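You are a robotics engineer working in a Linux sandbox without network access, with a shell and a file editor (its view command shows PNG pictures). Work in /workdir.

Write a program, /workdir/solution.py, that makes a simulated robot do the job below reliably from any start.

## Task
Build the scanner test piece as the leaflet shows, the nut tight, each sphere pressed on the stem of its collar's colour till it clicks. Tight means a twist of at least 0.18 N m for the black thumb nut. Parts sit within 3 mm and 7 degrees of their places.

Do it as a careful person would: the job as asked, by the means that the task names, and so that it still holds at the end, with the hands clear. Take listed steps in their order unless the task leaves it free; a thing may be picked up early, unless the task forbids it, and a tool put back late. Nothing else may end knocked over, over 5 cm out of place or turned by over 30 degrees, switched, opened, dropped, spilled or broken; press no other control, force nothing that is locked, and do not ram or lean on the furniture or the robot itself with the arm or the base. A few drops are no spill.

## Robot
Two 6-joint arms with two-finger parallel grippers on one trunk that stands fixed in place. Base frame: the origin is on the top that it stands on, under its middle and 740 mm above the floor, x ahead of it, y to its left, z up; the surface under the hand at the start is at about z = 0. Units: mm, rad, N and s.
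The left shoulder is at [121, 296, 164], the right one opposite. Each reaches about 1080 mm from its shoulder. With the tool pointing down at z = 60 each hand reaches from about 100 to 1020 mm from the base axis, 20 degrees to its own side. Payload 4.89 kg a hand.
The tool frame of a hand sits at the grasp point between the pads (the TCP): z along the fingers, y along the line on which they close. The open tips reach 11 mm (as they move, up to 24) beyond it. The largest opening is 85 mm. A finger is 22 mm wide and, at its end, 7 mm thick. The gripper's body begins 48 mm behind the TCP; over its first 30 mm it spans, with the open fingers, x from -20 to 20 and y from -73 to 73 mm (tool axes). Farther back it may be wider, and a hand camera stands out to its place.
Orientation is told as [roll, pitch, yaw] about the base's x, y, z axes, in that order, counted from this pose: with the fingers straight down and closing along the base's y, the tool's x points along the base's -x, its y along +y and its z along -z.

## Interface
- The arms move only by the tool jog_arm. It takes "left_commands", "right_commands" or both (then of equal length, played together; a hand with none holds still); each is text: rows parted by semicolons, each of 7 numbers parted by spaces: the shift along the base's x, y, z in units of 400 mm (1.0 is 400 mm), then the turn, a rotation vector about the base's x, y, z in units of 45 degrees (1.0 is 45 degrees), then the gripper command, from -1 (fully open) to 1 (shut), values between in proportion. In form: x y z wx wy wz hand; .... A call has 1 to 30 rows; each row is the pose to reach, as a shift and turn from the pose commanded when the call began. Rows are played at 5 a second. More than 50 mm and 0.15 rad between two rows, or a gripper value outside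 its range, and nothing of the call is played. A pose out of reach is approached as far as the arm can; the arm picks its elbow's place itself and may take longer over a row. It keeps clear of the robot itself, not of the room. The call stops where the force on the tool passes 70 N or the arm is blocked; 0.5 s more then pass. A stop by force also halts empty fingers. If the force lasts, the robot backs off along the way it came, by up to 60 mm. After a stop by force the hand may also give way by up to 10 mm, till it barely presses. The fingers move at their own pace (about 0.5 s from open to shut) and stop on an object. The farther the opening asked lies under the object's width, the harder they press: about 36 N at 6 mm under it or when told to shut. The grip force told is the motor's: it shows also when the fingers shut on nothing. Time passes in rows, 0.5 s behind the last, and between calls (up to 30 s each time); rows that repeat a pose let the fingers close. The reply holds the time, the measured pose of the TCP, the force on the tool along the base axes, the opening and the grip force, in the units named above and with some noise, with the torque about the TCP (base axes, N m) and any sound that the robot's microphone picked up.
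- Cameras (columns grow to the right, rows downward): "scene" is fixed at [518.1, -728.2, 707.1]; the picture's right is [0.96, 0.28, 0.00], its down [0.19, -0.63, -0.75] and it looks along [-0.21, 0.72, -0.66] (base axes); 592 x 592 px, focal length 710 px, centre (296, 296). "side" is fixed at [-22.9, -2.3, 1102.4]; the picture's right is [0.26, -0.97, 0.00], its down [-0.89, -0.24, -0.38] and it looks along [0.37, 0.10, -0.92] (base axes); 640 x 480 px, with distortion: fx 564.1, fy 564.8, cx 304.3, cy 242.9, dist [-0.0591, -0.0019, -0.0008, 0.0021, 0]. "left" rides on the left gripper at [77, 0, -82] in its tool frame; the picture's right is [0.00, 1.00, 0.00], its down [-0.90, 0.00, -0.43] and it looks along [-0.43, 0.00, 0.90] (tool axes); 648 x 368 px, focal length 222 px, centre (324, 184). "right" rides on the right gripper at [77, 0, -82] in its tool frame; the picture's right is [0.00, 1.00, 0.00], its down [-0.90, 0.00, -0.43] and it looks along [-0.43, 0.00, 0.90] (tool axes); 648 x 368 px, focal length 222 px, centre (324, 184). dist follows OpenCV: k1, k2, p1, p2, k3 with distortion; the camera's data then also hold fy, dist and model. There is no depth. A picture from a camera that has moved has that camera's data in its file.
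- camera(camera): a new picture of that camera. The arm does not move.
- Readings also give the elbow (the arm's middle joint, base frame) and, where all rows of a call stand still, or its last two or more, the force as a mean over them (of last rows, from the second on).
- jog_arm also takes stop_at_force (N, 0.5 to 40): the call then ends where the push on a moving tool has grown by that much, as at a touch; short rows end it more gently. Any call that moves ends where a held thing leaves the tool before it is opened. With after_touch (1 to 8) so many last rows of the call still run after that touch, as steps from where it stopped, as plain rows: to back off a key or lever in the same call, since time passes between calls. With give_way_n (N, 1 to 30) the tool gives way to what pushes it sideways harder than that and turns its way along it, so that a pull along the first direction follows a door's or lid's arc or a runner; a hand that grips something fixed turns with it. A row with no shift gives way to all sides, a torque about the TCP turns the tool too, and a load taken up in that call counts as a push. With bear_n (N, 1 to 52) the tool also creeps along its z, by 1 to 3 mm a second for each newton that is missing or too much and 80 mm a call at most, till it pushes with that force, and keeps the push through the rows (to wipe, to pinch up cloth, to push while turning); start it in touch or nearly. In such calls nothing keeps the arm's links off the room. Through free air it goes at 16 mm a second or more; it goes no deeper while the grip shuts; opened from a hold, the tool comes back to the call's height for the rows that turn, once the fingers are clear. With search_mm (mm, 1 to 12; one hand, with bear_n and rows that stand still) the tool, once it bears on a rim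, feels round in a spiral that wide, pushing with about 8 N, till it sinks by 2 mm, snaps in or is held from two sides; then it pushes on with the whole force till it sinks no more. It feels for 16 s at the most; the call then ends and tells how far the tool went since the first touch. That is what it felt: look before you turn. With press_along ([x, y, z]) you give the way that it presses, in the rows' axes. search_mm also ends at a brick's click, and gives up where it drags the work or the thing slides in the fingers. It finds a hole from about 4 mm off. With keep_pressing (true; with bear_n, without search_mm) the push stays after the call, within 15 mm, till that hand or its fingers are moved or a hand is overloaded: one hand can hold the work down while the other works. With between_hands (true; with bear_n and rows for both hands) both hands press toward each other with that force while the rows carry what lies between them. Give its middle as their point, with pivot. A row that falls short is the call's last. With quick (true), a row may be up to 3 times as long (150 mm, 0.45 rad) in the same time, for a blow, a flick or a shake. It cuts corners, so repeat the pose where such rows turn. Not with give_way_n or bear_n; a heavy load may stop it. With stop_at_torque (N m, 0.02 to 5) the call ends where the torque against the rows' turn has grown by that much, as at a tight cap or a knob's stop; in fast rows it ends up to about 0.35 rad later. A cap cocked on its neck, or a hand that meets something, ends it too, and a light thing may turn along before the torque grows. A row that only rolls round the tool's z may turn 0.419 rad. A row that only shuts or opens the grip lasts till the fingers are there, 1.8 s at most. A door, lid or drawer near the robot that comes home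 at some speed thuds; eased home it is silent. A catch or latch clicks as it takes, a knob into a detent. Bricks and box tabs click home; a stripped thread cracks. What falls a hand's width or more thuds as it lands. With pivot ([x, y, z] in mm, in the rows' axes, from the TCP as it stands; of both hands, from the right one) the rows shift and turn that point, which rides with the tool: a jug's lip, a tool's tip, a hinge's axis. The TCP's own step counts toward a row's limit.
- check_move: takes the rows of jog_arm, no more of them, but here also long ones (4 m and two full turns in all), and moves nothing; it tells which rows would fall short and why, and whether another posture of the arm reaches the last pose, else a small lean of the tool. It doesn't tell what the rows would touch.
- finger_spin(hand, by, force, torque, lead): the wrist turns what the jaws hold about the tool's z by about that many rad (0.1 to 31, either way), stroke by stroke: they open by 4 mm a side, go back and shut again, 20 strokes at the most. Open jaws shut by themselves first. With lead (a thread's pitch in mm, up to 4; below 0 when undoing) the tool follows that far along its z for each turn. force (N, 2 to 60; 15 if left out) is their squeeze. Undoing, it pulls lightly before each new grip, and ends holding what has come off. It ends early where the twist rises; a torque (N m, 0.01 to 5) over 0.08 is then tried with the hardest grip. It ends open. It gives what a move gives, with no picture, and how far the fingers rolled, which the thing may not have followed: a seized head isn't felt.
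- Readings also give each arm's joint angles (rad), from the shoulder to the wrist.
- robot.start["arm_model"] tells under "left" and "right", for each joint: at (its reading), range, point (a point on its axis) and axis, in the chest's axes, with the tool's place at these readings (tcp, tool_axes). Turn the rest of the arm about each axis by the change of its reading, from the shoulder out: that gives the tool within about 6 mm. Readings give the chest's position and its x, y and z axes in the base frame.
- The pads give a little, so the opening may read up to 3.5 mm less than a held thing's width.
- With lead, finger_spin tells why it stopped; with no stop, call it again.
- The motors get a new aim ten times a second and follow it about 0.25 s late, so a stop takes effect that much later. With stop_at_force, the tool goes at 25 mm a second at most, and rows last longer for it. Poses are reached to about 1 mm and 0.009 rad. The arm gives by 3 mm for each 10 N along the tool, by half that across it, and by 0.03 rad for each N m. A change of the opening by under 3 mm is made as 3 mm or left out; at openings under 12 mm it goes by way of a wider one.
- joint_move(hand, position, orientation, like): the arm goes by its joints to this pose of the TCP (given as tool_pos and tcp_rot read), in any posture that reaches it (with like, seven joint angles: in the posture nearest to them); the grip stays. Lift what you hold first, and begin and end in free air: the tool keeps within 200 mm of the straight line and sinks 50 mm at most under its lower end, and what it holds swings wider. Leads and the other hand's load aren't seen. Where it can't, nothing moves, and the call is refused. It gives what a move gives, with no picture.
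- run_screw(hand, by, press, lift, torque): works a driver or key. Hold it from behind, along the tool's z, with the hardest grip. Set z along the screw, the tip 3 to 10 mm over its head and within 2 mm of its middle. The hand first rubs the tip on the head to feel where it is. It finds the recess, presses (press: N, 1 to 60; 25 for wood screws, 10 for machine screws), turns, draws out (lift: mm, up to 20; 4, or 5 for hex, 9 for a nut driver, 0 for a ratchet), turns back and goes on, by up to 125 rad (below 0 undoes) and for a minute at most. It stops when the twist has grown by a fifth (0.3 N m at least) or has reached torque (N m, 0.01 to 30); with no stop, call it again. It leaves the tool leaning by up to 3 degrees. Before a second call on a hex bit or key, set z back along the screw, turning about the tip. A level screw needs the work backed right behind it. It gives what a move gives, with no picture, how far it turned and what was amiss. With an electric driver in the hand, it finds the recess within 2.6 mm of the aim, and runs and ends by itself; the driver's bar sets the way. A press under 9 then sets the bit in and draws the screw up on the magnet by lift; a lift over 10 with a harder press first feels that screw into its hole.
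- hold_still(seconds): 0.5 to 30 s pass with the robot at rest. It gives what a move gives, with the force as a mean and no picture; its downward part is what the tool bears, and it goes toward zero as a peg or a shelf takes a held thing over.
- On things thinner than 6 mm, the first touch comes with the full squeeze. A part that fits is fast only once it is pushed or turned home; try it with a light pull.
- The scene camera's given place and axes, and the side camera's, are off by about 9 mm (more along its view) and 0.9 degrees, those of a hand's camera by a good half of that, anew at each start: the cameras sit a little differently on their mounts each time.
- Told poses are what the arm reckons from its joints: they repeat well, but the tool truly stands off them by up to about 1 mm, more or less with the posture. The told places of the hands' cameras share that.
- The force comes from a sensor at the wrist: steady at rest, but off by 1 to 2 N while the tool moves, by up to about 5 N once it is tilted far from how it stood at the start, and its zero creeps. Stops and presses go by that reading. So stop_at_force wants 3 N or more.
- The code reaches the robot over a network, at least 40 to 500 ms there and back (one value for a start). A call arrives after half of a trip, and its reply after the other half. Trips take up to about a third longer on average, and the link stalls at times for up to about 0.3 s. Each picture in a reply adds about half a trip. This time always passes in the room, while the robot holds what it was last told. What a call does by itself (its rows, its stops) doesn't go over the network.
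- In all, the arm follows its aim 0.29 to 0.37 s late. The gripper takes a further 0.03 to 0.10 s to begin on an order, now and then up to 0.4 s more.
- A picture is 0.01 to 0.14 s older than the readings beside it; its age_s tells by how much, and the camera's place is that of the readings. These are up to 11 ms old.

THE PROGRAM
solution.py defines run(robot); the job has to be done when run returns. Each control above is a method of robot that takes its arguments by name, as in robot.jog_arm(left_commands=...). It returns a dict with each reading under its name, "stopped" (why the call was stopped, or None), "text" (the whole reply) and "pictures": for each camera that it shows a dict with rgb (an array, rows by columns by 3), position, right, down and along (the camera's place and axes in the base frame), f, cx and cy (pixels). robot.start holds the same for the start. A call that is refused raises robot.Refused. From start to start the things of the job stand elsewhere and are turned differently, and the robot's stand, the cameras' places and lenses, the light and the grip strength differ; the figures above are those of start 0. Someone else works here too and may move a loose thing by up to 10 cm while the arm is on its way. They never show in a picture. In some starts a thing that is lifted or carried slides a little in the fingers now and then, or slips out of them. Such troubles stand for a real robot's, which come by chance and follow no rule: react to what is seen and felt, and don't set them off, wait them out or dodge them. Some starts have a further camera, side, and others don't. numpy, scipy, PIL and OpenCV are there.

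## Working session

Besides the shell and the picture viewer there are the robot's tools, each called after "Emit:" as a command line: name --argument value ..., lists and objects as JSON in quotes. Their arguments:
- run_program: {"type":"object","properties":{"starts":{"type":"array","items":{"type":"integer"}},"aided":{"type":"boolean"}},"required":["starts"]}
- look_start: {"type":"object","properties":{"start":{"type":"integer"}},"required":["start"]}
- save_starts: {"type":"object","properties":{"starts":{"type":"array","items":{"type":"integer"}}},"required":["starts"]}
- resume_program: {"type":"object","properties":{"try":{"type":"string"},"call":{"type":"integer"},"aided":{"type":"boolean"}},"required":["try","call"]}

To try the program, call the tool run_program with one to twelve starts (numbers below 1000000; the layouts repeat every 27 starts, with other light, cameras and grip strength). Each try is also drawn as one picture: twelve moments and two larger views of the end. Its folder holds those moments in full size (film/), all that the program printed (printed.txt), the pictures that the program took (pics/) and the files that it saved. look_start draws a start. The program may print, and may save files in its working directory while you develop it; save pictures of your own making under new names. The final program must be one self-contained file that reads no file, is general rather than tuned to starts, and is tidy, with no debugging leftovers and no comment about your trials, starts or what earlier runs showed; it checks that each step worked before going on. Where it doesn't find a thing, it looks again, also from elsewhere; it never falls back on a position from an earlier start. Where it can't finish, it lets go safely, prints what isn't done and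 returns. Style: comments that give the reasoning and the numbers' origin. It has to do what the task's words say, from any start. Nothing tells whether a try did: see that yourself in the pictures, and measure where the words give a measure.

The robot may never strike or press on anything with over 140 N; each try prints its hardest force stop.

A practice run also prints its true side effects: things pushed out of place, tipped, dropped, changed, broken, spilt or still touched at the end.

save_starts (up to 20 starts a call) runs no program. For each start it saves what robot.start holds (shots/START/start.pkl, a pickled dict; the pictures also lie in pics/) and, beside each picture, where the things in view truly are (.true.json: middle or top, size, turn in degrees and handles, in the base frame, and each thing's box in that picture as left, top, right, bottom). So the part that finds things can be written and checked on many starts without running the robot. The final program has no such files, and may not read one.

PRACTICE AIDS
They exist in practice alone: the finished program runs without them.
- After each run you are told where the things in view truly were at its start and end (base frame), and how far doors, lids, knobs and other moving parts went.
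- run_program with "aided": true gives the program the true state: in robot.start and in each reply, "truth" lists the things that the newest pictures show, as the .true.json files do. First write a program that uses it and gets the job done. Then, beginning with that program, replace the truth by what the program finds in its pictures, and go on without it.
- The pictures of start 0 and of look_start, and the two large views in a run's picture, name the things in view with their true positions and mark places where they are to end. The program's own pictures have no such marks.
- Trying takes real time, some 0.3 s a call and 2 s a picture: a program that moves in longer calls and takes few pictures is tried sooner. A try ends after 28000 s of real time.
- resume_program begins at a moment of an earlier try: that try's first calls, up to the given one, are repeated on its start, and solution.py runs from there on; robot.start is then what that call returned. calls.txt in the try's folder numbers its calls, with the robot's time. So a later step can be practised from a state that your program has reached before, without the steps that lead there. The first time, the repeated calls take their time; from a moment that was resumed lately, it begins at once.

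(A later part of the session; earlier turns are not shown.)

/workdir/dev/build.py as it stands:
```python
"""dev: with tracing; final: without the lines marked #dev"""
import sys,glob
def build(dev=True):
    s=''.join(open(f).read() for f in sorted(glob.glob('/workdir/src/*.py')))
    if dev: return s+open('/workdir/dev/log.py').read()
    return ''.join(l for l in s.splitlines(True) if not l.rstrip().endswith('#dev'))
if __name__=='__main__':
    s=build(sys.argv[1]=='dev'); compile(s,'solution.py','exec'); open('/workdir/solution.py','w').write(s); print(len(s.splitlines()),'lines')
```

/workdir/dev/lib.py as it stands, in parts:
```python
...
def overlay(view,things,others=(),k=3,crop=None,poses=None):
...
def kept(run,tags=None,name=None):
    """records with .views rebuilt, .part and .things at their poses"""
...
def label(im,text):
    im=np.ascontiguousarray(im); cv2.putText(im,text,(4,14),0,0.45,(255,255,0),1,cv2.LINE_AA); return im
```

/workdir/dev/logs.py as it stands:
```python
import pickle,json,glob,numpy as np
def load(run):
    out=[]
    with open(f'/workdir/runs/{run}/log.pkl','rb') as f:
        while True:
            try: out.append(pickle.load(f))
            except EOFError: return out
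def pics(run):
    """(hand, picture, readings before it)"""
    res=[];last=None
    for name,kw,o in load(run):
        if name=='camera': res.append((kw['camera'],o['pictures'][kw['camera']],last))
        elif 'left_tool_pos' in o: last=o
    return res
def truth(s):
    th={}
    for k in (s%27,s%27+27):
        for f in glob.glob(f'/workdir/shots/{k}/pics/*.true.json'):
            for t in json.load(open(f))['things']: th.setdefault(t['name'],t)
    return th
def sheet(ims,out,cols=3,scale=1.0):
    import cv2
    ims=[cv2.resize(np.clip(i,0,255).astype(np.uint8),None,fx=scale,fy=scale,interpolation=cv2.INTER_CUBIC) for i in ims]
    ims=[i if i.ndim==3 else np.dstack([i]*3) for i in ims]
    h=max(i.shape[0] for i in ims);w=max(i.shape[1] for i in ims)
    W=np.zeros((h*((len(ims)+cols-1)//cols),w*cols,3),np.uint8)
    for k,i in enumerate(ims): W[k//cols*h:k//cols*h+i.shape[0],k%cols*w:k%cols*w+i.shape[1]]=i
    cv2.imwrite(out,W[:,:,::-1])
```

Emit:
run_program --starts '[139,141,143,147,149,151]' --aided true

```text
start 139: the program ran to its end; ended at 1646 s after 652 calls; force stops 0; side effects: tp yellow ball on the floor; picture: runs/039_start139/film.png
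truly, at the start (base frame, mm): test piece base middle [310.0, 94.0, 35.0], turned -28.0 degrees; red stem middle [290.0, 434.0, 35.0], turned 121.0 degrees; yellow stem middle [430.0, 488.0, 44.0], turned -86.0 degrees; green stem middle [440.0, 326.0, 53.0], turned -86.0 degrees; blue stem middle [433.0, 434.0, 62.0], turned -86.0 degrees; large step plate middle [293.0, -265.0, 13.0], turned -154.0 degrees; medium step plate middle [369.0, -274.0, 13.0], turned 15.0 degrees; small step plate middle [497.0, -218.0, 10.0], turned 160.0 degrees; gauge cone middle [353.0, -186.0, 30.0], turned -7.0 degrees; red collar sphere middle [418.0, 217.0, 12.0], turned -155.0 degrees; yellow collar sphere middle [474.0, 430.0, 22.0], turned -99.0 degrees; green collar sphere middle [401.0, 304.0, 24.0], turned 84.0 degrees; blue collar sphere middle [349.0, 474.0, 32.0], turned 100.0 degrees; black thumb nut middle [454.0, -293.0, 17.0], turned -78.0 degrees; test piece leaflet middle [615.0, 146.0, 133.0], turned -90.0 degrees; gauge parts board middle [355.0, -208.0, 4.0], turned -84.0 degrees
truly, at the end (base frame, mm): test piece base middle [309.0, 94.0, 35.0], turned -28.0 degrees; red stem middle [375.0, -4.0, 50.0], turned 50.0 degrees; yellow stem middle [191.0, 96.0, 59.0], turned 49.0 degrees; green stem middle [428.0, 93.0, 68.0], turned -118.0 degrees; blue stem middle [243.0, 193.0, 77.0], turned -117.0 degrees; large step plate middle [279.0, 111.0, 28.0], turned -118.0 degrees; medium step plate middle [278.0, 111.0, 38.0], turned 62.0 degrees; small step plate middle [278.0, 111.0, 48.0], turned 152.0 degrees; gauge cone middle [352.0, 71.0, 45.0], turned -95.0 degrees; red collar sphere middle [375.0, -4.0, 86.0], turned -56.0 degrees; green collar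 sphere middle [428.0, 93.0, 127.0], turned 88.0 degrees; blue collar sphere middle [243.0, 193.0, 148.0], turned 30.0 degrees; black thumb nut middle [279.0, 111.0, 61.0], turned -38.0 degrees; sphere parts board middle [350.0, 402.0, 12.0], turned -86.0 degrees; gauge parts board middle [355.0, -208.0, 4.0], turned -84.0 degrees; test piece leaflet middle [615.0, 146.0, 133.0], turned -90.0 degrees
Once more: TEST drop.
The large step plate slipped out of the fingers.
Once more: TEST drop.
The medium step plate slipped out of the fingers.
Once more: TEST drop.
The small step plate slipped out of the fingers.
Once more: TEST drop.
The thumb nut slipped out of the fingers.
Once more: TEST drop.
The cone slipped out of the fingers.
Once more: the cone cannot be set in as it is held.
Once more: TEST drop.
The red stem slipped out of the fingers.
Once more: TEST drop.
The yellow stem slipped out of the fingers.
Once more: TEST drop.
The green stem slipped out of the fingers.
Once more: TEST drop.
The blue stem slipped out of the fingers.
Once more: TEST drop.
The red sphere slipped out of the fingers.
Once more: TEST drop.
The yellow sphere slipped out of the fingers.
Once more: the yellow sphere was not found.
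Once more: TEST drop.
The green sphere slipped out of the fingers.
Once more: TEST drop.
The blue sphere slipped out of the fingers.
GIVEN UP yellow sphere
The test piece is built.

start 141: the program ran to its end; ended at 1494 s after 657 calls; force stops 0; side effects: none; picture: runs/039_start141/film.png
truly, at the start (base frame, mm): test piece base middle [335.0, 109.0, 35.0], turned -112.0 degrees; red stem middle [434.0, 389.0, 35.0], turned -51.0 degrees; yellow stem middle [453.0, 474.0, 44.0], turned -94.0 degrees; green stem middle [441.0, 312.0, 53.0], turned -94.0 degrees; blue stem middle [449.0, 420.0, 62.0], turned -94.0 degrees; large step plate middle [466.0, -287.0, 12.0], turned -16.0 degrees; medium step plate middle [259.0, -161.0, 13.0], turned 82.0 degrees; small step plate middle [399.0, -102.0, 13.0], turned 115.0 degrees; gauge cone middle [349.0, -212.0, 30.0], turned 38.0 degrees; red collar sphere middle [329.0, 500.0, 20.0], turned -56.0 degrees; yellow collar sphere middle [276.0, 487.0, 22.0], turned 143.0 degrees; green collar sphere middle [400.0, 370.0, 24.0], turned -29.0 degrees; blue collar sphere middle [285.0, 338.0, 32.0], turned -109.0 degrees; black thumb nut middle [331.0, -121.0, 17.0], turned -138.0 degrees; sphere parts board middle [362.0, 399.0, 12.0], turned -94.0 degrees; test piece leaflet middle [628.0, 76.0, 133.0], turned -88.0 degrees
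truly, at the end (base frame, mm): test piece base middle [334.0, 110.0, 35.0], turned -112.0 degrees; red stem middle [244.0, 33.0, 50.0], turned -82.0 degrees; yellow stem middle [323.0, 228.0, 59.0], turned -37.0 degrees; green stem middle [366.0, -50.0, 13.0], turned -78.0 degrees; blue stem middle [425.0, 187.0, 77.0], turned 149.0 degrees; large step plate middle [347.0, 142.0, 28.0], turned 68.0 degrees; medium step plate middle [347.0, 142.0, 38.0], turned 68.0 degrees; small step plate middle [347.0, 142.0, 48.0], turned 158.0 degrees; gauge cone middle [316.0, 66.0, 45.0], turned 97.0 degrees; red collar sphere middle [244.0, 33.0, 86.0], turned 140.0 degrees; yellow collar sphere middle [323.0, 228.0, 107.0], turned -105.0 degrees; green collar sphere middle [400.0, 371.0, 24.0], turned -29.0 degrees; blue collar sphere middle [425.0, 187.0, 148.0], turned -175.0 degrees; black thumb nut middle [347.0, 142.0, 61.0], turned -129.0 degrees; sphere parts board middle [362.0, 399.0, 12.0], turned -94.0 degrees; gauge parts board middle [364.0, -170.0, 4.0], turned -90.0 degrees
truly, parts that move: brown sample box front wall turns from 90 (shut) to 0 (open) degrees: -0 at the start, -0 to -0 on the way, -0 at the end; brown sample box inner wall turns from 90 (shut) to 0 (open) degrees: 0 at the start, 0 to 0 on the way, 0 at the end
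Once more: TEST drop.
The large step plate slipped out of the fingers.
Once more: TEST drop.
The medium step plate slipped out of the fingers.
Once more: TEST drop.
The small step plate slipped out of the fingers.
Once more: TEST drop.
The thumb nut slipped out of the fingers.
Once more: TEST drop.
The cone slipped out of the fingers.
Once more: TEST drop.
The red stem slipped out of the fingers.
Once more: TEST drop.
The yellow stem slipped out of the fingers.
Once more: the yellow stem cannot be set in as it is held.
Once more: TEST drop.
The green stem slipped out of the fingers.
Once more: the green stem had to be pushed into the open.
Once more: the green stem had to be pushed into the open.
Once more: TEST drop.
The blue stem slipped out of the fingers.
Once more: the green stem had to be pushed into the open.
Once more: the green stem had to be pushed into the open.
Once more: the green stem had to be pushed into the open.
Once more: the green stem had to be pushed into the open.
Once more: the green stem had to be pushed into the open.
Once more: the green stem had to be pushed into the open.
GIVEN UP green stem
Once more: TEST drop.
The red sphere slipped out of the fingers.
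Once more: TEST drop.
The yellow sphere slipped out of the fingers.
Once more: TEST drop.
The blue sphere slipped out of the fingers.
The test piece is built.

start 143: the program ran to its end; ended at 1534 s after 658 calls; force stops 0; side effects: tp red stem on the floor; picture: runs/039_start143/film.png
truly, at the start (base frame, mm): test piece base middle [221.0, 65.0, 35.0], turned -106.0 degrees; red stem middle [191.0, 252.0, 35.0], turned 78.0 degrees; yellow stem middle [399.0, 421.0, 44.0], turned -90.0 degrees; green stem middle [399.0, 259.0, 53.0], turned -90.0 degrees; blue stem middle [399.0, 367.0, 62.0], turned -90.0 degrees; large step plate middle [452.0, -325.0, 11.0], turned 179.0 degrees; medium step plate middle [218.0, -147.0, 13.0], turned 0.0 degrees; small step plate middle [416.0, -265.0, 13.0], turned -76.0 degrees; gauge cone middle [172.0, -249.0, 27.0], turned 34.0 degrees; red collar sphere middle [283.0, 335.0, 20.0], turned 90.0 degrees; yellow collar sphere middle [263.0, 279.0, 22.0], turned -42.0 degrees; green collar sphere middle [520.0, 449.0, 16.0], turned -147.0 degrees; blue collar sphere middle [218.0, 443.0, 32.0], turned 145.0 degrees; black thumb nut middle [179.0, -332.0, 13.0], turned -8.0 degrees; test piece leaflet middle [563.0, -36.0, 133.0], turned -90.0 degrees; gauge parts board middle [318.0, -228.0, 4.0], turned -92.0 degrees
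truly, at the end (base frame, mm): 
Once more: TEST drop.
The large step plate slipped out of the fingers.
Once more: TEST drop.
The medium step plate slipped out of the fingers.
Once more: TEST drop.
The small step plate slipped out of the fingers.
Once more: TEST drop.
The thumb nut slipped out of the fingers.
Once more: the thumb nut had to be pushed into the open.
Once more: no hand can get at the thumb nut.
Once more: no hand can get at the thumb nut.
Once more: no hand can get at the thumb nut.
Once more: no hand can get at the thumb nut.
Once more: no hand can get at the thumb nut.
Once more: no hand can get at the thumb nut.
Once more: no hand can get at the thumb nut.
GIVEN UP thumb nut
Once more: TEST drop.
The cone slipped out of the fingers.
Once more: TEST drop.
The red stem slipped out of the fingers.
Once more: the red stem was not found.
Once more: TEST drop.
The yellow stem slipped out of the fingers.
Once more: TEST drop.
The green stem slipped out of the fingers.
Once more: TEST drop.
The blue stem slipped out of the fingers.
GIVEN UP red stem
Once more: TEST drop.
The yellow sphere slipped out of the fingers.
Once more: TEST drop.
The green sphere slipped out of the fingers.
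Once more: TEST drop.
The blue sphere slipped out of the fingers.
The test piece is built.

start 147: the program ran to its end; ended at 1389 s after 605 calls; force stops 0; side effects: none; picture: runs/039_start147/film.png
truly, at the start (base frame, mm): test piece base middle [359.0, -40.0, 35.0], turned -90.0 degrees; red stem middle [318.0, 108.0, 7.0], turned 121.0 degrees; yellow stem middle [449.0, 321.0, 44.0], turned -90.0 degrees; green stem middle [449.0, 159.0, 53.0], turned -90.0 degrees; blue stem middle [449.0, 267.0, 62.0], turned -90.0 degrees; large step plate middle [397.0, -236.0, 13.0], turned 164.0 degrees; medium step plate middle [258.0, -281.0, 13.0], turned 29.0 degrees; small step plate middle [475.0, -228.0, 13.0], turned 61.0 degrees; gauge cone middle [336.0, -389.0, 30.0], turned 45.0 degrees; red collar sphere middle [309.0, 204.0, 20.0], turned -26.0 degrees; yellow collar sphere middle [317.0, 280.0, 22.0], turned 117.0 degrees; green collar sphere middle [350.0, 140.0, 24.0], turned -106.0 degrees; blue collar sphere middle [282.0, 489.0, 18.0], turned 73.0 degrees; black thumb nut middle [329.0, -225.0, 17.0], turned 162.0 degrees; test piece leaflet middle [610.0, -29.0, 133.0], turned -90.0 degrees; sphere parts board middle [364.0, 240.0, 12.0], turned -90.0 degrees
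truly, at the end (base frame, mm): test piece base middle [358.0, -40.0, 35.0], turned -90.0 degrees; red stem middle [304.0, -145.0, 50.0], turned -109.0 degrees; yellow stem middle [737.0, 476.0, 7.0], turned 14.0 degrees; green stem middle [414.0, -145.0, 68.0], turned -120.0 degrees; blue stem middle [413.0, 66.0, 77.0], turned -123.0 degrees; large step plate middle [358.0, -5.0, 28.0], turned -180.0 degrees; medium step plate middle [358.0, -5.0, 38.0], turned 90.0 degrees; small step plate middle [358.0, -5.0, 48.0], turned 90.0 degrees; gauge cone middle [358.0, -88.0, 45.0], turned 105.0 degrees; red collar sphere middle [304.0, -145.0, 86.0], turned 116.0 degrees; yellow collar sphere middle [317.0, 280.0, 22.0], turned 117.0 degrees; green collar sphere middle [414.0, -145.0, 127.0], turned 134.0 degrees; blue collar sphere middle [413.0, 66.0, 148.0], turned 95.0 degrees; black thumb nut middle [358.0, -5.0, 61.0], turned 150.0 degrees; gauge parts board middle [360.0, -335.0, 4.0], turned -89.0 degrees; sphere parts board middle [364.0, 240.0, 12.0], turned -90.0 degrees
Once more: TEST drop.
The large step plate slipped out of the fingers.
Once more: the large step plate cannot be set in as it is held.
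The large step plate slipped out of the fingers.
Once more: TEST drop.
The medium step plate slipped out of the fingers.
Once more: TEST drop.
The small step plate slipped out of the fingers.
Once more: TEST drop.
The thumb nut slipped out of the fingers.
Once more: TEST drop.
The cone slipped out of the fingers.
Once more: the red stem had to be pushed into the open.
Once more: the red stem had to be pushed into the open.
Once more: TEST drop.
The red stem slipped out of the fingers.
Once more: TEST drop.
The yellow stem slipped out of the fingers.
Once more: the yellow stem had to be pushed into the open.
Once more: no hand can get at the yellow stem.
Once more: TEST drop.
The green stem slipped out of the fingers.
Once more: TEST drop.
The blue stem slipped out of the fingers.
Once more: no hand can get at the yellow stem.
Once more: no hand can get at the yellow stem.
Once more: no hand can get at the yellow stem.
Once more: no hand can get at the yellow stem.
Once more: no hand can get at the yellow stem.
Once more: no hand can get at the yellow stem.
GIVEN UP yellow stem
Once more: TEST drop.
The red sphere slipped out of the fingers.
Once more: TEST drop.
The green sphere slipped out of the fingers.
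Once more: TEST drop.
The blue sphere slipped out of the fingers.
The test piece is built.

start 149: the program ran to its end; ended at 1183 s after 532 calls; force stops 0; side effects: none; picture: runs/039_start149/film.png
truly, at the start (base frame, mm): test piece base middle [365.0, -84.0, 35.0], turned 90.0 degrees; red stem middle [368.0, 200.0, 35.0], turned 174.0 degrees; yellow stem middle [402.0, 279.0, 44.0], turned -89.0 degrees; green stem middle [405.0, 117.0, 53.0], turned -89.0 degrees; blue stem middle [403.0, 225.0, 62.0], turned -89.0 degrees; large step plate middle [379.0, -489.0, 12.0], turned 21.0 degrees; medium step plate middle [211.0, -329.0, 13.0], turned -129.0 degrees; small step plate middle [319.0, -289.0, 13.0], turned 45.0 degrees; gauge cone middle [422.0, -394.0, 30.0], turned 17.0 degrees; red collar sphere middle [210.0, 144.0, 20.0], turned -132.0 degrees; yellow collar sphere middle [274.0, 171.0, 22.0], turned 85.0 degrees; green collar sphere middle [268.0, 215.0, 24.0], turned -160.0 degrees; blue collar sphere middle [220.0, 308.0, 32.0], turned 140.0 degrees; black thumb nut middle [315.0, -420.0, 17.0], turned -119.0 degrees; test piece leaflet middle [569.0, -119.0, 133.0], turned -91.0 degrees; sphere parts board middle [318.0, 197.0, 12.0], turned -89.0 degrees
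truly, at the end (base frame, mm): test piece base middle [364.0, -85.0, 35.0], turned 89.0 degrees; red stem middle [421.0, 20.0, 50.0], turned 160.0 degrees; yellow stem middle [417.0, -190.0, 59.0], turned -121.0 degrees; green stem middle [311.0, 21.0, 68.0], turned -104.0 degrees; blue stem middle [307.0, -188.0, 77.0], turned -132.0 degrees; large step plate middle [364.0, -120.0, 28.0], turned -91.0 degrees; medium step plate middle [364.0, -119.0, 38.0], turned -91.0 degrees; small step plate middle [364.0, -119.0, 48.0], turned 89.0 degrees; gauge cone middle [365.0, -37.0, 45.0], turned 75.0 degrees; red collar sphere middle [421.0, 20.0, 86.0], turned 88.0 degrees; yellow collar sphere middle [417.0, -190.0, 107.0], turned 147.0 degrees; green collar sphere middle [311.0, 21.0, 127.0], turned -60.0 degrees; blue collar sphere middle [307.0, -188.0, 148.0], turned 169.0 degrees; black thumb nut middle [363.0, -120.0, 61.0], turned -87.0 degrees; gauge parts board middle [309.0, -364.0, 4.0], turned -95.0 degrees; sphere parts board middle [318.0, 197.0, 12.0], turned -89.0 degrees
Once more: TEST drop.
The large step plate slipped out of the fingers.
Once more: TEST drop.
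The medium step plate slipped out of the fingers.
Once more: TEST drop.
The small step plate slipped out of the fingers.
Once more: TEST drop.
The thumb nut slipped out of the fingers.
Once more: TEST drop.
The cone slipped out of the fingers.
Once more: TEST drop.
The red stem slipped out of the fingers.
Once more: TEST drop.
The yellow stem slipped out of the fingers.
Once more: TEST drop.
The green stem slipped out of the fingers.
Once more: TEST drop.
The blue stem slipped out of the fingers.
Once more: TEST drop.
The red sphere slipped out of the fingers.
Once more: TEST drop.
The yellow sphere slipped out of the fingers.
Once more: TEST drop.
The green sphere slipped out of the fingers.
Once more: TEST drop.
The blue sphere slipped out of the fingers.
The test piece is built.

start 151: the program ran to its end; ended at 1427 s after 634 calls; force stops 0; side effects: none; picture: runs/039_start151/film.png
truly, at the start (base frame, mm): test piece base middle [234.0, -27.0, 35.0], turned -3.0 degrees; red stem middle [430.0, 234.0, 35.0], turned -155.0 degrees; yellow stem middle [399.0, 371.0, 44.0], turned -90.0 degrees; green stem middle [399.0, 209.0, 53.0], turned -90.0 degrees; blue stem middle [399.0, 317.0, 62.0], turned -90.0 degrees; large step plate middle [251.0, -234.0, 13.0], turned 156.0 degrees; medium step plate middle [193.0, -380.0, 11.0], turned -18.0 degrees; small step plate middle [354.0, -304.0, 13.0], turned 139.0 degrees; gauge cone middle [450.0, -375.0, 27.0], turned 18.0 degrees; red collar sphere middle [523.0, 433.0, 12.0], turned -72.0 degrees; yellow collar sphere middle [292.0, 193.0, 22.0], turned 171.0 degrees; green collar sphere middle [352.0, 242.0, 24.0], turned -144.0 degrees; blue collar sphere middle [227.0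, 387.0, 32.0], turned 6.0 degrees; black thumb nut middle [218.0, -154.0, 17.0], turned 126.0 degrees; test piece leaflet middle [571.0, 31.0, 133.0], turned -92.0 degrees; gauge parts board middle [313.0, -264.0, 4.0], turned -92.0 degrees
truly, at the end (base frame, mm): test piece base middle [233.0, -28.0, 35.0], turned -3.0 degrees; red stem middle [335.0, -88.0, 50.0], turned 174.0 degrees; yellow stem middle [126.0, -79.0, 59.0], turned -166.0 degrees; green stem middle [340.0, 22.0, 68.0], turned -120.0 degrees; blue stem middle [131.0, 32.0, 77.0], turned -152.0 degrees; large step plate middle [198.0, -27.0, 28.0], turned 177.0 degrees; medium step plate middle [198.0, -27.0, 38.0], turned 87.0 degrees; small step plate middle [198.0, -27.0, 48.0], turned 177.0 degrees; gauge cone middle [281.0, -30.0, 45.0], turned 47.0 degrees; red collar sphere middle [335.0, -88.0, 86.0], turned -86.0 degrees; yellow collar sphere middle [126.0, -79.0, 107.0], turned 25.0 degrees; green collar sphere middle [340.0, 22.0, 127.0], turned 60.0 degrees; blue collar sphere middle [131.0, 32.0, 148.0], turned 14.0 degrees; black thumb nut middle [198.0, -27.0, 61.0], turned 106.0 degrees; sphere parts board middle [314.0, 290.0, 12.0], turned -90.0 degrees; gauge parts board middle [313.0, -264.0, 4.0], turned -92.0 degrees
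Once more: TEST drop.
The large step plate slipped out of the fingers.
Once more: TEST drop.
The medium step plate slipped out of the fingers.
Once more: TEST drop.
The small step plate slipped out of the fingers.
Once more: TEST drop.
The thumb nut slipped out of the fingers.
Once more: TEST drop.
The cone slipped out of the fingers.
Once more: the cone cannot be set in as it is held.
Once more: TEST drop.
The red stem slipped out of the fingers.
Once more: TEST drop.
The yellow stem slipped out of the fingers.
Once more: TEST drop.
The green stem slipped out of the fingers.
Once more: TEST drop.
The blue stem slipped out of the fingers.
Once more: TEST drop.
The red sphere slipped out of the fingers.
Once more: the red sphere had to be pushed into the open.
Once more: the red sphere had to be pushed into the open.
Once more: TEST drop.
The yellow sphere slipped out of the fingers.
Once more: TEST drop.
The green sphere slipped out of the fingers.
Once more: TEST drop.
The blue sphere slipped out of the fingers.
Once more: the red sphere cannot be set in as it is held.
The test piece is built.
```

```bash
cd /workdir; grep TEST runs/039_start*/trace.txt | grep -E " 1.0 |GIVEN" | cut -c10-140; echo; grep -E "green stem" runs/039_start141/trace.txt | grep -E "TEST|inspect|push .*\[|shoved" | cut -c1-150; echo;  grep -E "thumb nut" runs/039_start143/trace.txt | grep -E "TEST|inspect|push .*\[|shoved" | cut -c1-150; echo; grep -E "yellow stem" runs/039_start147/trace.txt | grep -E "TEST|inspect|push .*\[|shoved" | cut -c1-150
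```

```text
start139/trace.txt:178 340s TEST drop thumb nut 1.0 [279.8 109.4 115.3] ([279.0, 111.0, 69.0], 0)
start139/trace.txt:374 885s TEST drop green stem 1.0 [427.9  93.  136.1] ([428.0, 93.0, 68.0], 0)
start139/trace.txt:594 1542s TEST drop green sphere 1.0 [428. 102. 163.] ([428.0, 93.0, 128.0], 0)
start139/trace.txt:629 1608s TEST drop blue sphere 1.0 [247.1 189.7 182.5] ([243.0, 193.0, 149.0], 0)
start139/trace.txt:645 1630s TEST GIVEN UP yellow sphere None
start141/trace.txt:244 614s TEST drop red stem 1.0 [247.1  33.7 106.9] ([244.0, 33.0, 50.0], 0)
start141/trace.txt:513 1212s TEST GIVEN UP green stem ([366.0, -51.0, 14.0], 100)
start143/trace.txt:57 136s TEST drop large step plate 1.0 [230.   95.2 108.3] ([231.0, 99.0, 28.0], 0)
start143/trace.txt:81 187s TEST drop medium step plate 1.0 [230.9  98.6 111.3] ([231.0, 99.0, 38.0], 0)
start143/trace.txt:105 238s TEST drop small step plate 1.0 [230.7  99.  111.6] ([231.0, 99.0, 48.0], 0)
start143/trace.txt:301 860s TEST GIVEN UP thumb nut None
start143/trace.txt:322 903s TEST drop cone 1.0 [210.8  17.2  79.5] None
start143/trace.txt:421 1098s TEST drop yellow stem 1.0 [197.7 181.5 117.9] None
start143/trace.txt:446 1144s TEST drop green stem 1.0 [244.4 -51.1 135.6] None
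start143/trace.txt:502 1242s TEST GIVEN UP red stem None
start143/trace.txt:523 1286s TEST drop yellow sphere 1.0 [192.7 165.8 134.9] None
start147/trace.txt:117 224s TEST drop medium step plate 1.0 [357.8  -0.6 112.4] ([359.0, -5.0, 38.0], 0)
start147/trace.txt:138 258s TEST drop small step plate 1.0 [357.8  -5.5 111.9] ([359.0, -5.0, 48.0], 0)
start147/trace.txt:159 295s TEST drop thumb nut 1.0 [358.   -5.8 116.1] ([359.0, -5.0, 69.0], 0)
start147/trace.txt:192 500s TEST drop cone 1.0 [358.3 -88.7  79.3] ([358.0, -88.0, 45.0], 0)
start147/trace.txt:474 1132s TEST GIVEN UP yellow stem ([737.0, 476.0, 7.0], 90)
start147/trace.txt:494 1177s TEST drop red sphere 1.0 [ 303.5 -128.   120.1] ([304.0, -146.0, 87.0], 0)
start147/trace.txt:571 1326s TEST drop blue sphere 1.0 [416.1  77.7 181.7] ([413.0, 66.0, 149.0], 0)
start149/trace.txt:160 315s TEST drop thumb nut 1.0 [ 364. -120.  116.] ([365.0, -119.0, 69.0], 0)
start149/trace.txt:391 891s TEST drop red sphere 1.0 [421.7  35.6 122.2] ([420.0, 19.0, 87.0], 0)
start149/trace.txt:422 950s TEST drop yellow sphere 1.0 [ 408.  -185.8  144.7] ([417.0, -191.0, 108.0], 0)
start149/trace.txt:511 1139s TEST drop blue sphere 1.0 [ 309.5 -184.4  182.6] ([307.0, -189.0, 149.0], 0)
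start151/trace.txt:116 235s TEST drop small step plate 1.0 [198.3 -25.3 112.6] ([199.0, -26.0, 48.0], 0)
start151/trace.txt:466 1055s TEST drop yellow sphere 1.0 [135.8 -73.  146.2] ([125.0, -78.0, 108.0], 0)

324 781s inspect green stem 0.62 [440.3 312.1  52.8] tilt 0.5 [-0.4  -0.38 -1.1 ]
336 806s TEST drop green stem 0.85 [349.1  -4.8 176. ] ([333.0, -40.0, 9.0], 93)
352 845s inspect green stem 0.56 [332.7 -40.   10.1] tilt 92.5 [10.62 -4.01  0.81]
356 858s push green stem right 1.32 [36.71 -9.84  0.  ] [[  0.     0.37  -0.93]
360 871s shoved green stem [32.87 -8.73  0.28] [0.5 0.1 0.1]
367 882s inspect green stem 0.65 [357.9 -47.2  12.2] tilt 95.5 [-3.81  0.5   2.18]
371 895s push green stem right 0.89 [-28.   0.   0.] [[ -0.26  -0.26  -0.93]
375 905s shoved green stem [-23.88  -0.14   0.43] [-0.6 -0.1  0.1]
425 997s inspect green stem 0.54 [339.8 -41.2  10.9] tilt 93.9 [ 1.76  6.13 -1.29]
429 1011s push green stem right 1.33 [27.05 -7.25  0.  ] [[  0.     0.37  -0.93]
433 1025s shoved green stem [23.08 -5.83 -0.13] [-0.6  0.3 -0.2]
440 1036s inspect green stem 0.63 [354.6 -47.   13. ] tilt 96.6 [-4.46 -1.01  2.09]
445 1053s push green stem right 1.26 [-28.   0.   0.] [[ -0.26  -0.26  -0.93]
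449 1063s shoved green stem [-24.02  -0.52  -0.47] [ 0.5  1.  -0.3]
456 1072s inspect green stem 0.62 [348.7 -45.5  13.2] tilt 94.7 [14.16  2.04  0.12]
460 1086s push green stem right 0.86 [27.05 -7.25  0.  ] [[  0.     0.37  -0.93]
464 1097s shoved green stem [22.98 -5.54  0.08] [-0.5  0.5 -0.8]
471 1108s inspect green stem 0.63 [364.4 -50.3  14. ] tilt 98.6 [-3.42 -0.25  0.86]
475 1121s push green stem right 1.19 [-28.   0.   0.] [[ -0.    -0.37  -0.93]
479 1132s shoved green stem [-23.5   -0.22  -0.36] [-0.6  0.2 -0.6]
486 1143s inspect green stem 0.53 [356.2 -49.1  13.3] tilt 97.8 [11.35  1.4  -0.69]
490 1158s push green stem right 0.82 [-28.   0.   0.] [[ -0.    -0.37  -0.93]
494 1169s shoved green stem [-24.05  -0.3    0.51] [0.4 0.3 0.1]
501 1180s inspect green stem 0.52 [346.8 -48.8  13.8] tilt 98.3 [10.63  0.59  0.44]
505 1195s push green stem right 0.81 [27.05 -7.25  0.  ] [[  0.     0.    -1.  ]
509 1208s shoved green stem [23.4  -6.22  0.85] [-0.3  0.4  0.5]
513 1212s TEST GIVEN UP green stem ([366.0, -51.0, 14.0], 100)

115 263s inspect thumb nut 0.54 [ 179.  -332.2   12.5] tilt 43.5 [-0.16 -0.   -0.11]
128 287s TEST drop thumb nut 0.02 [ 178.7 -331.6   91.9] ([129.0, -343.0, 9.0], 180)
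136 300s inspect thumb nut 0.0 [ 438.6 -414.6   12.6] tilt 45.5 [ 4.66  5.19 -7.2 ]
140 316s inspect thumb nut 0.47 [ 129.  -342.7    9.3] tilt 176.8 [0.13 0.22 0.4 ]
144 327s push thumb nut right 2.87 [-27.05  -7.25   0.  ] [[  -0.49   -0.49   -0.72]
148 339s shoved thumb nut [-22.69  -6.34  -0.44] [-0.3 -0.3 -0.2]
155 350s inspect thumb nut 0.35 [ 124.  -345.4    9.4] tilt 176.1 [13.83  2.61  0.15]
159 358s inspect thumb nut 0.34 [ 122.9 -345.6    9.7] tilt 174.8 [-1.07 -0.17  0.54]
177 430s inspect thumb nut 0.23 [216.4  23.   34.9] tilt 93.0 [-9.05  6.26  1.26]
181 446s inspect thumb nut 0.2 [205.8 184.5  35.7] tilt 100.3 [-16.43   3.36  -0.19]
195 518s inspect thumb nut 0.29 [269.3  97.   38. ] tilt 90.6 [7.96 7.62 0.48]
199 534s inspect thumb nut 0.2 [235.1 129.6  37.5] tilt 87.3 [-25.29  24.47   0.1 ]
203 551s inspect thumb nut 0.24 [218.2 192.7  36.9] tilt 93.8 [3.96 1.84 0.64]
207 571s inspect thumb nut 0.23 [305.6 150.7  34.3] tilt 150.5 [-4.73 -1.67  2.21]
211 590s inspect thumb nut 0.26 [305.  147.6  35.3] tilt 162.2 [-5.13 -5.43  1.52]
215 609s inspect thumb nut 0.01 [451.3 242.1  13.9] tilt 89.0 [ 3.88 20.38 -7.9 ]
227 646s inspect thumb nut 0.39 [ 123.4 -345.6    9.3] tilt 176.6 [-0.57 -0.23 -0.11]
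239 683s inspect thumb nut 0.37 [ 123.7 -345.7    9.2] tilt 176.9 [ 0.29 -0.11 -0.07]
251 719s inspect thumb nut 0.39 [ 123.5 -345.6    9.1] tilt 177.3 [-0.17  0.11 -0.1 ]
263 755s inspect thumb nut 0.37 [ 123.5 -345.5    9.4] tilt 176.2 [0.   0.11 0.24]
267 763s inspect thumb nut 0.41 [ 123.3 -345.5    9.6] tilt 175.5 [-0.23 -0.01  1.44]
279 800s inspect thumb nut 0.38 [ 123.7 -345.3    9.6] tilt 175.3 [0.36 0.23 0.04]
291 835s inspect thumb nut 0.38 [ 123.3 -345.4    9.6] tilt 175.2 [-0.39 -0.12  0.02]
301 860s TEST GIVEN UP thumb nut None

260 646s inspect yellow stem 0.8 [449.3 321.3  44.1] tilt 0.4 [ 0.33 -0.08 -0.53]
273 669s TEST drop yellow stem 0.02 [451.2 322.  111.6] ([736.0, 470.0, 8.0], 90)
285 694s inspect yellow stem 0.74 [736.1 470.5   7.3] tilt 88.9 [17.17 -7.21 -7.86]
289 708s push yellow stem left 5.72 [ 0. 28.  0.] [[  0.69  -0.    -0.72]
293 720s shoved yellow stem [ 0.4  24.08  0.07] [-0.4  0.2  0.1]
301 732s inspect yellow stem 0.73 [737.2 476.6   7.4] tilt 90.8 [  0.72 -13.98   0.07]
406 941s inspect yellow stem 0.75 [737.1 476.7   7.4] tilt 90.6 [-0.08  0.12  0.  ]
418 975s inspect yellow stem 0.75 [737.5 476.8   7.3] tilt 90.6 [ 0.42  0.1  -0.11]
430 1007s inspect yellow stem 0.74 [737.6 476.8   7.4] tilt 90.9 [ 0.11 -0.05  0.13]
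442 1041s inspect yellow stem 0.74 [737.4 477.    7.6] tilt 91.3 [-0.28  0.18  0.23]
454 1074s inspect yellow stem 0.75 [737.4 476.9   7.4] tilt 90.9 [ 0.07 -0.07 -0.19]
466 1109s inspect yellow stem 0.75 [737.3 476.8   7.6] tilt 91.4 [-0.12 -0.14  0.21]
474 1132s TEST GIVEN UP yellow stem ([737.0, 476.0, 7.0], 90)
```

```bash
cd /workdir/dev; cat > t48.py <<'E'
from lib import *
R=[r for r in kept('039_start141',['inspect'],'green stem') if r.n>340]
ims=[label(overlay(r.views[0],[r.part],r.things,k=1.5,crop=190),f'{r.n}') for r in R[:6]]
R=[r for r in kept('039_start143',['inspect'],'nut') if r.n in(140,227)]+[r for r in kept('039_start147',['inspect'],'yellow stem') if r.n in(285,)]
ims+=[label(overlay(r.views[0],[r.part],r.things,k=1.5,crop=190),f'{r.n}') for r in R]
cv2.imwrite('/workdir/v/a.png',np.vstack([np.hstack(ims[k:k+3]) for k in range(0,9,3)])[...,::-1])
E
python3 t48.py
```

```text
Traceback (most recent call last):
  File "/workdir/dev/t48.py", line 3, in <module>
    ims=[label(overlay(r.views[0],[r.part],r.things,k=1.5,crop=190),f'{r.n}') for r in R[:6]]
               ~~~~~~~^^^^^^^^^^^^^^^^^^^^^^^^^^^^^^^^^^^^^^^^^^^^^
  File "/workdir/dev/lib.py", line 42, in overlay
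    c=np.clip(c,0,(648*k,368*k)); im=im[c[1]:c[1]+2*crop,c[0]:c[0]+2*crop]
                                     ~~^^^^^^^^^^^^^^^^^^^^^^^^^^^^^^^^^^^
TypeError: slice indices must be integers or None or have an __index__ method
```

View /workdir/v/a.png

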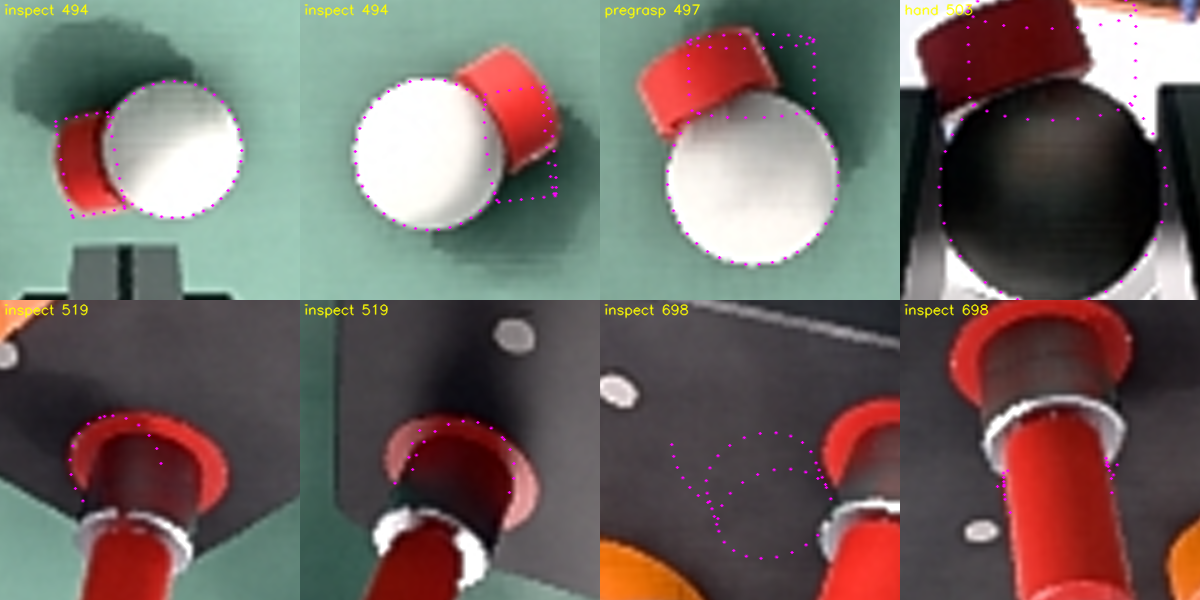

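```bash
cd /workdir/dev; sed -i 's/k=1.5,crop=190/k=2,crop=230/g' t48.py; python3 t48.py
```

```text
(no output)
```

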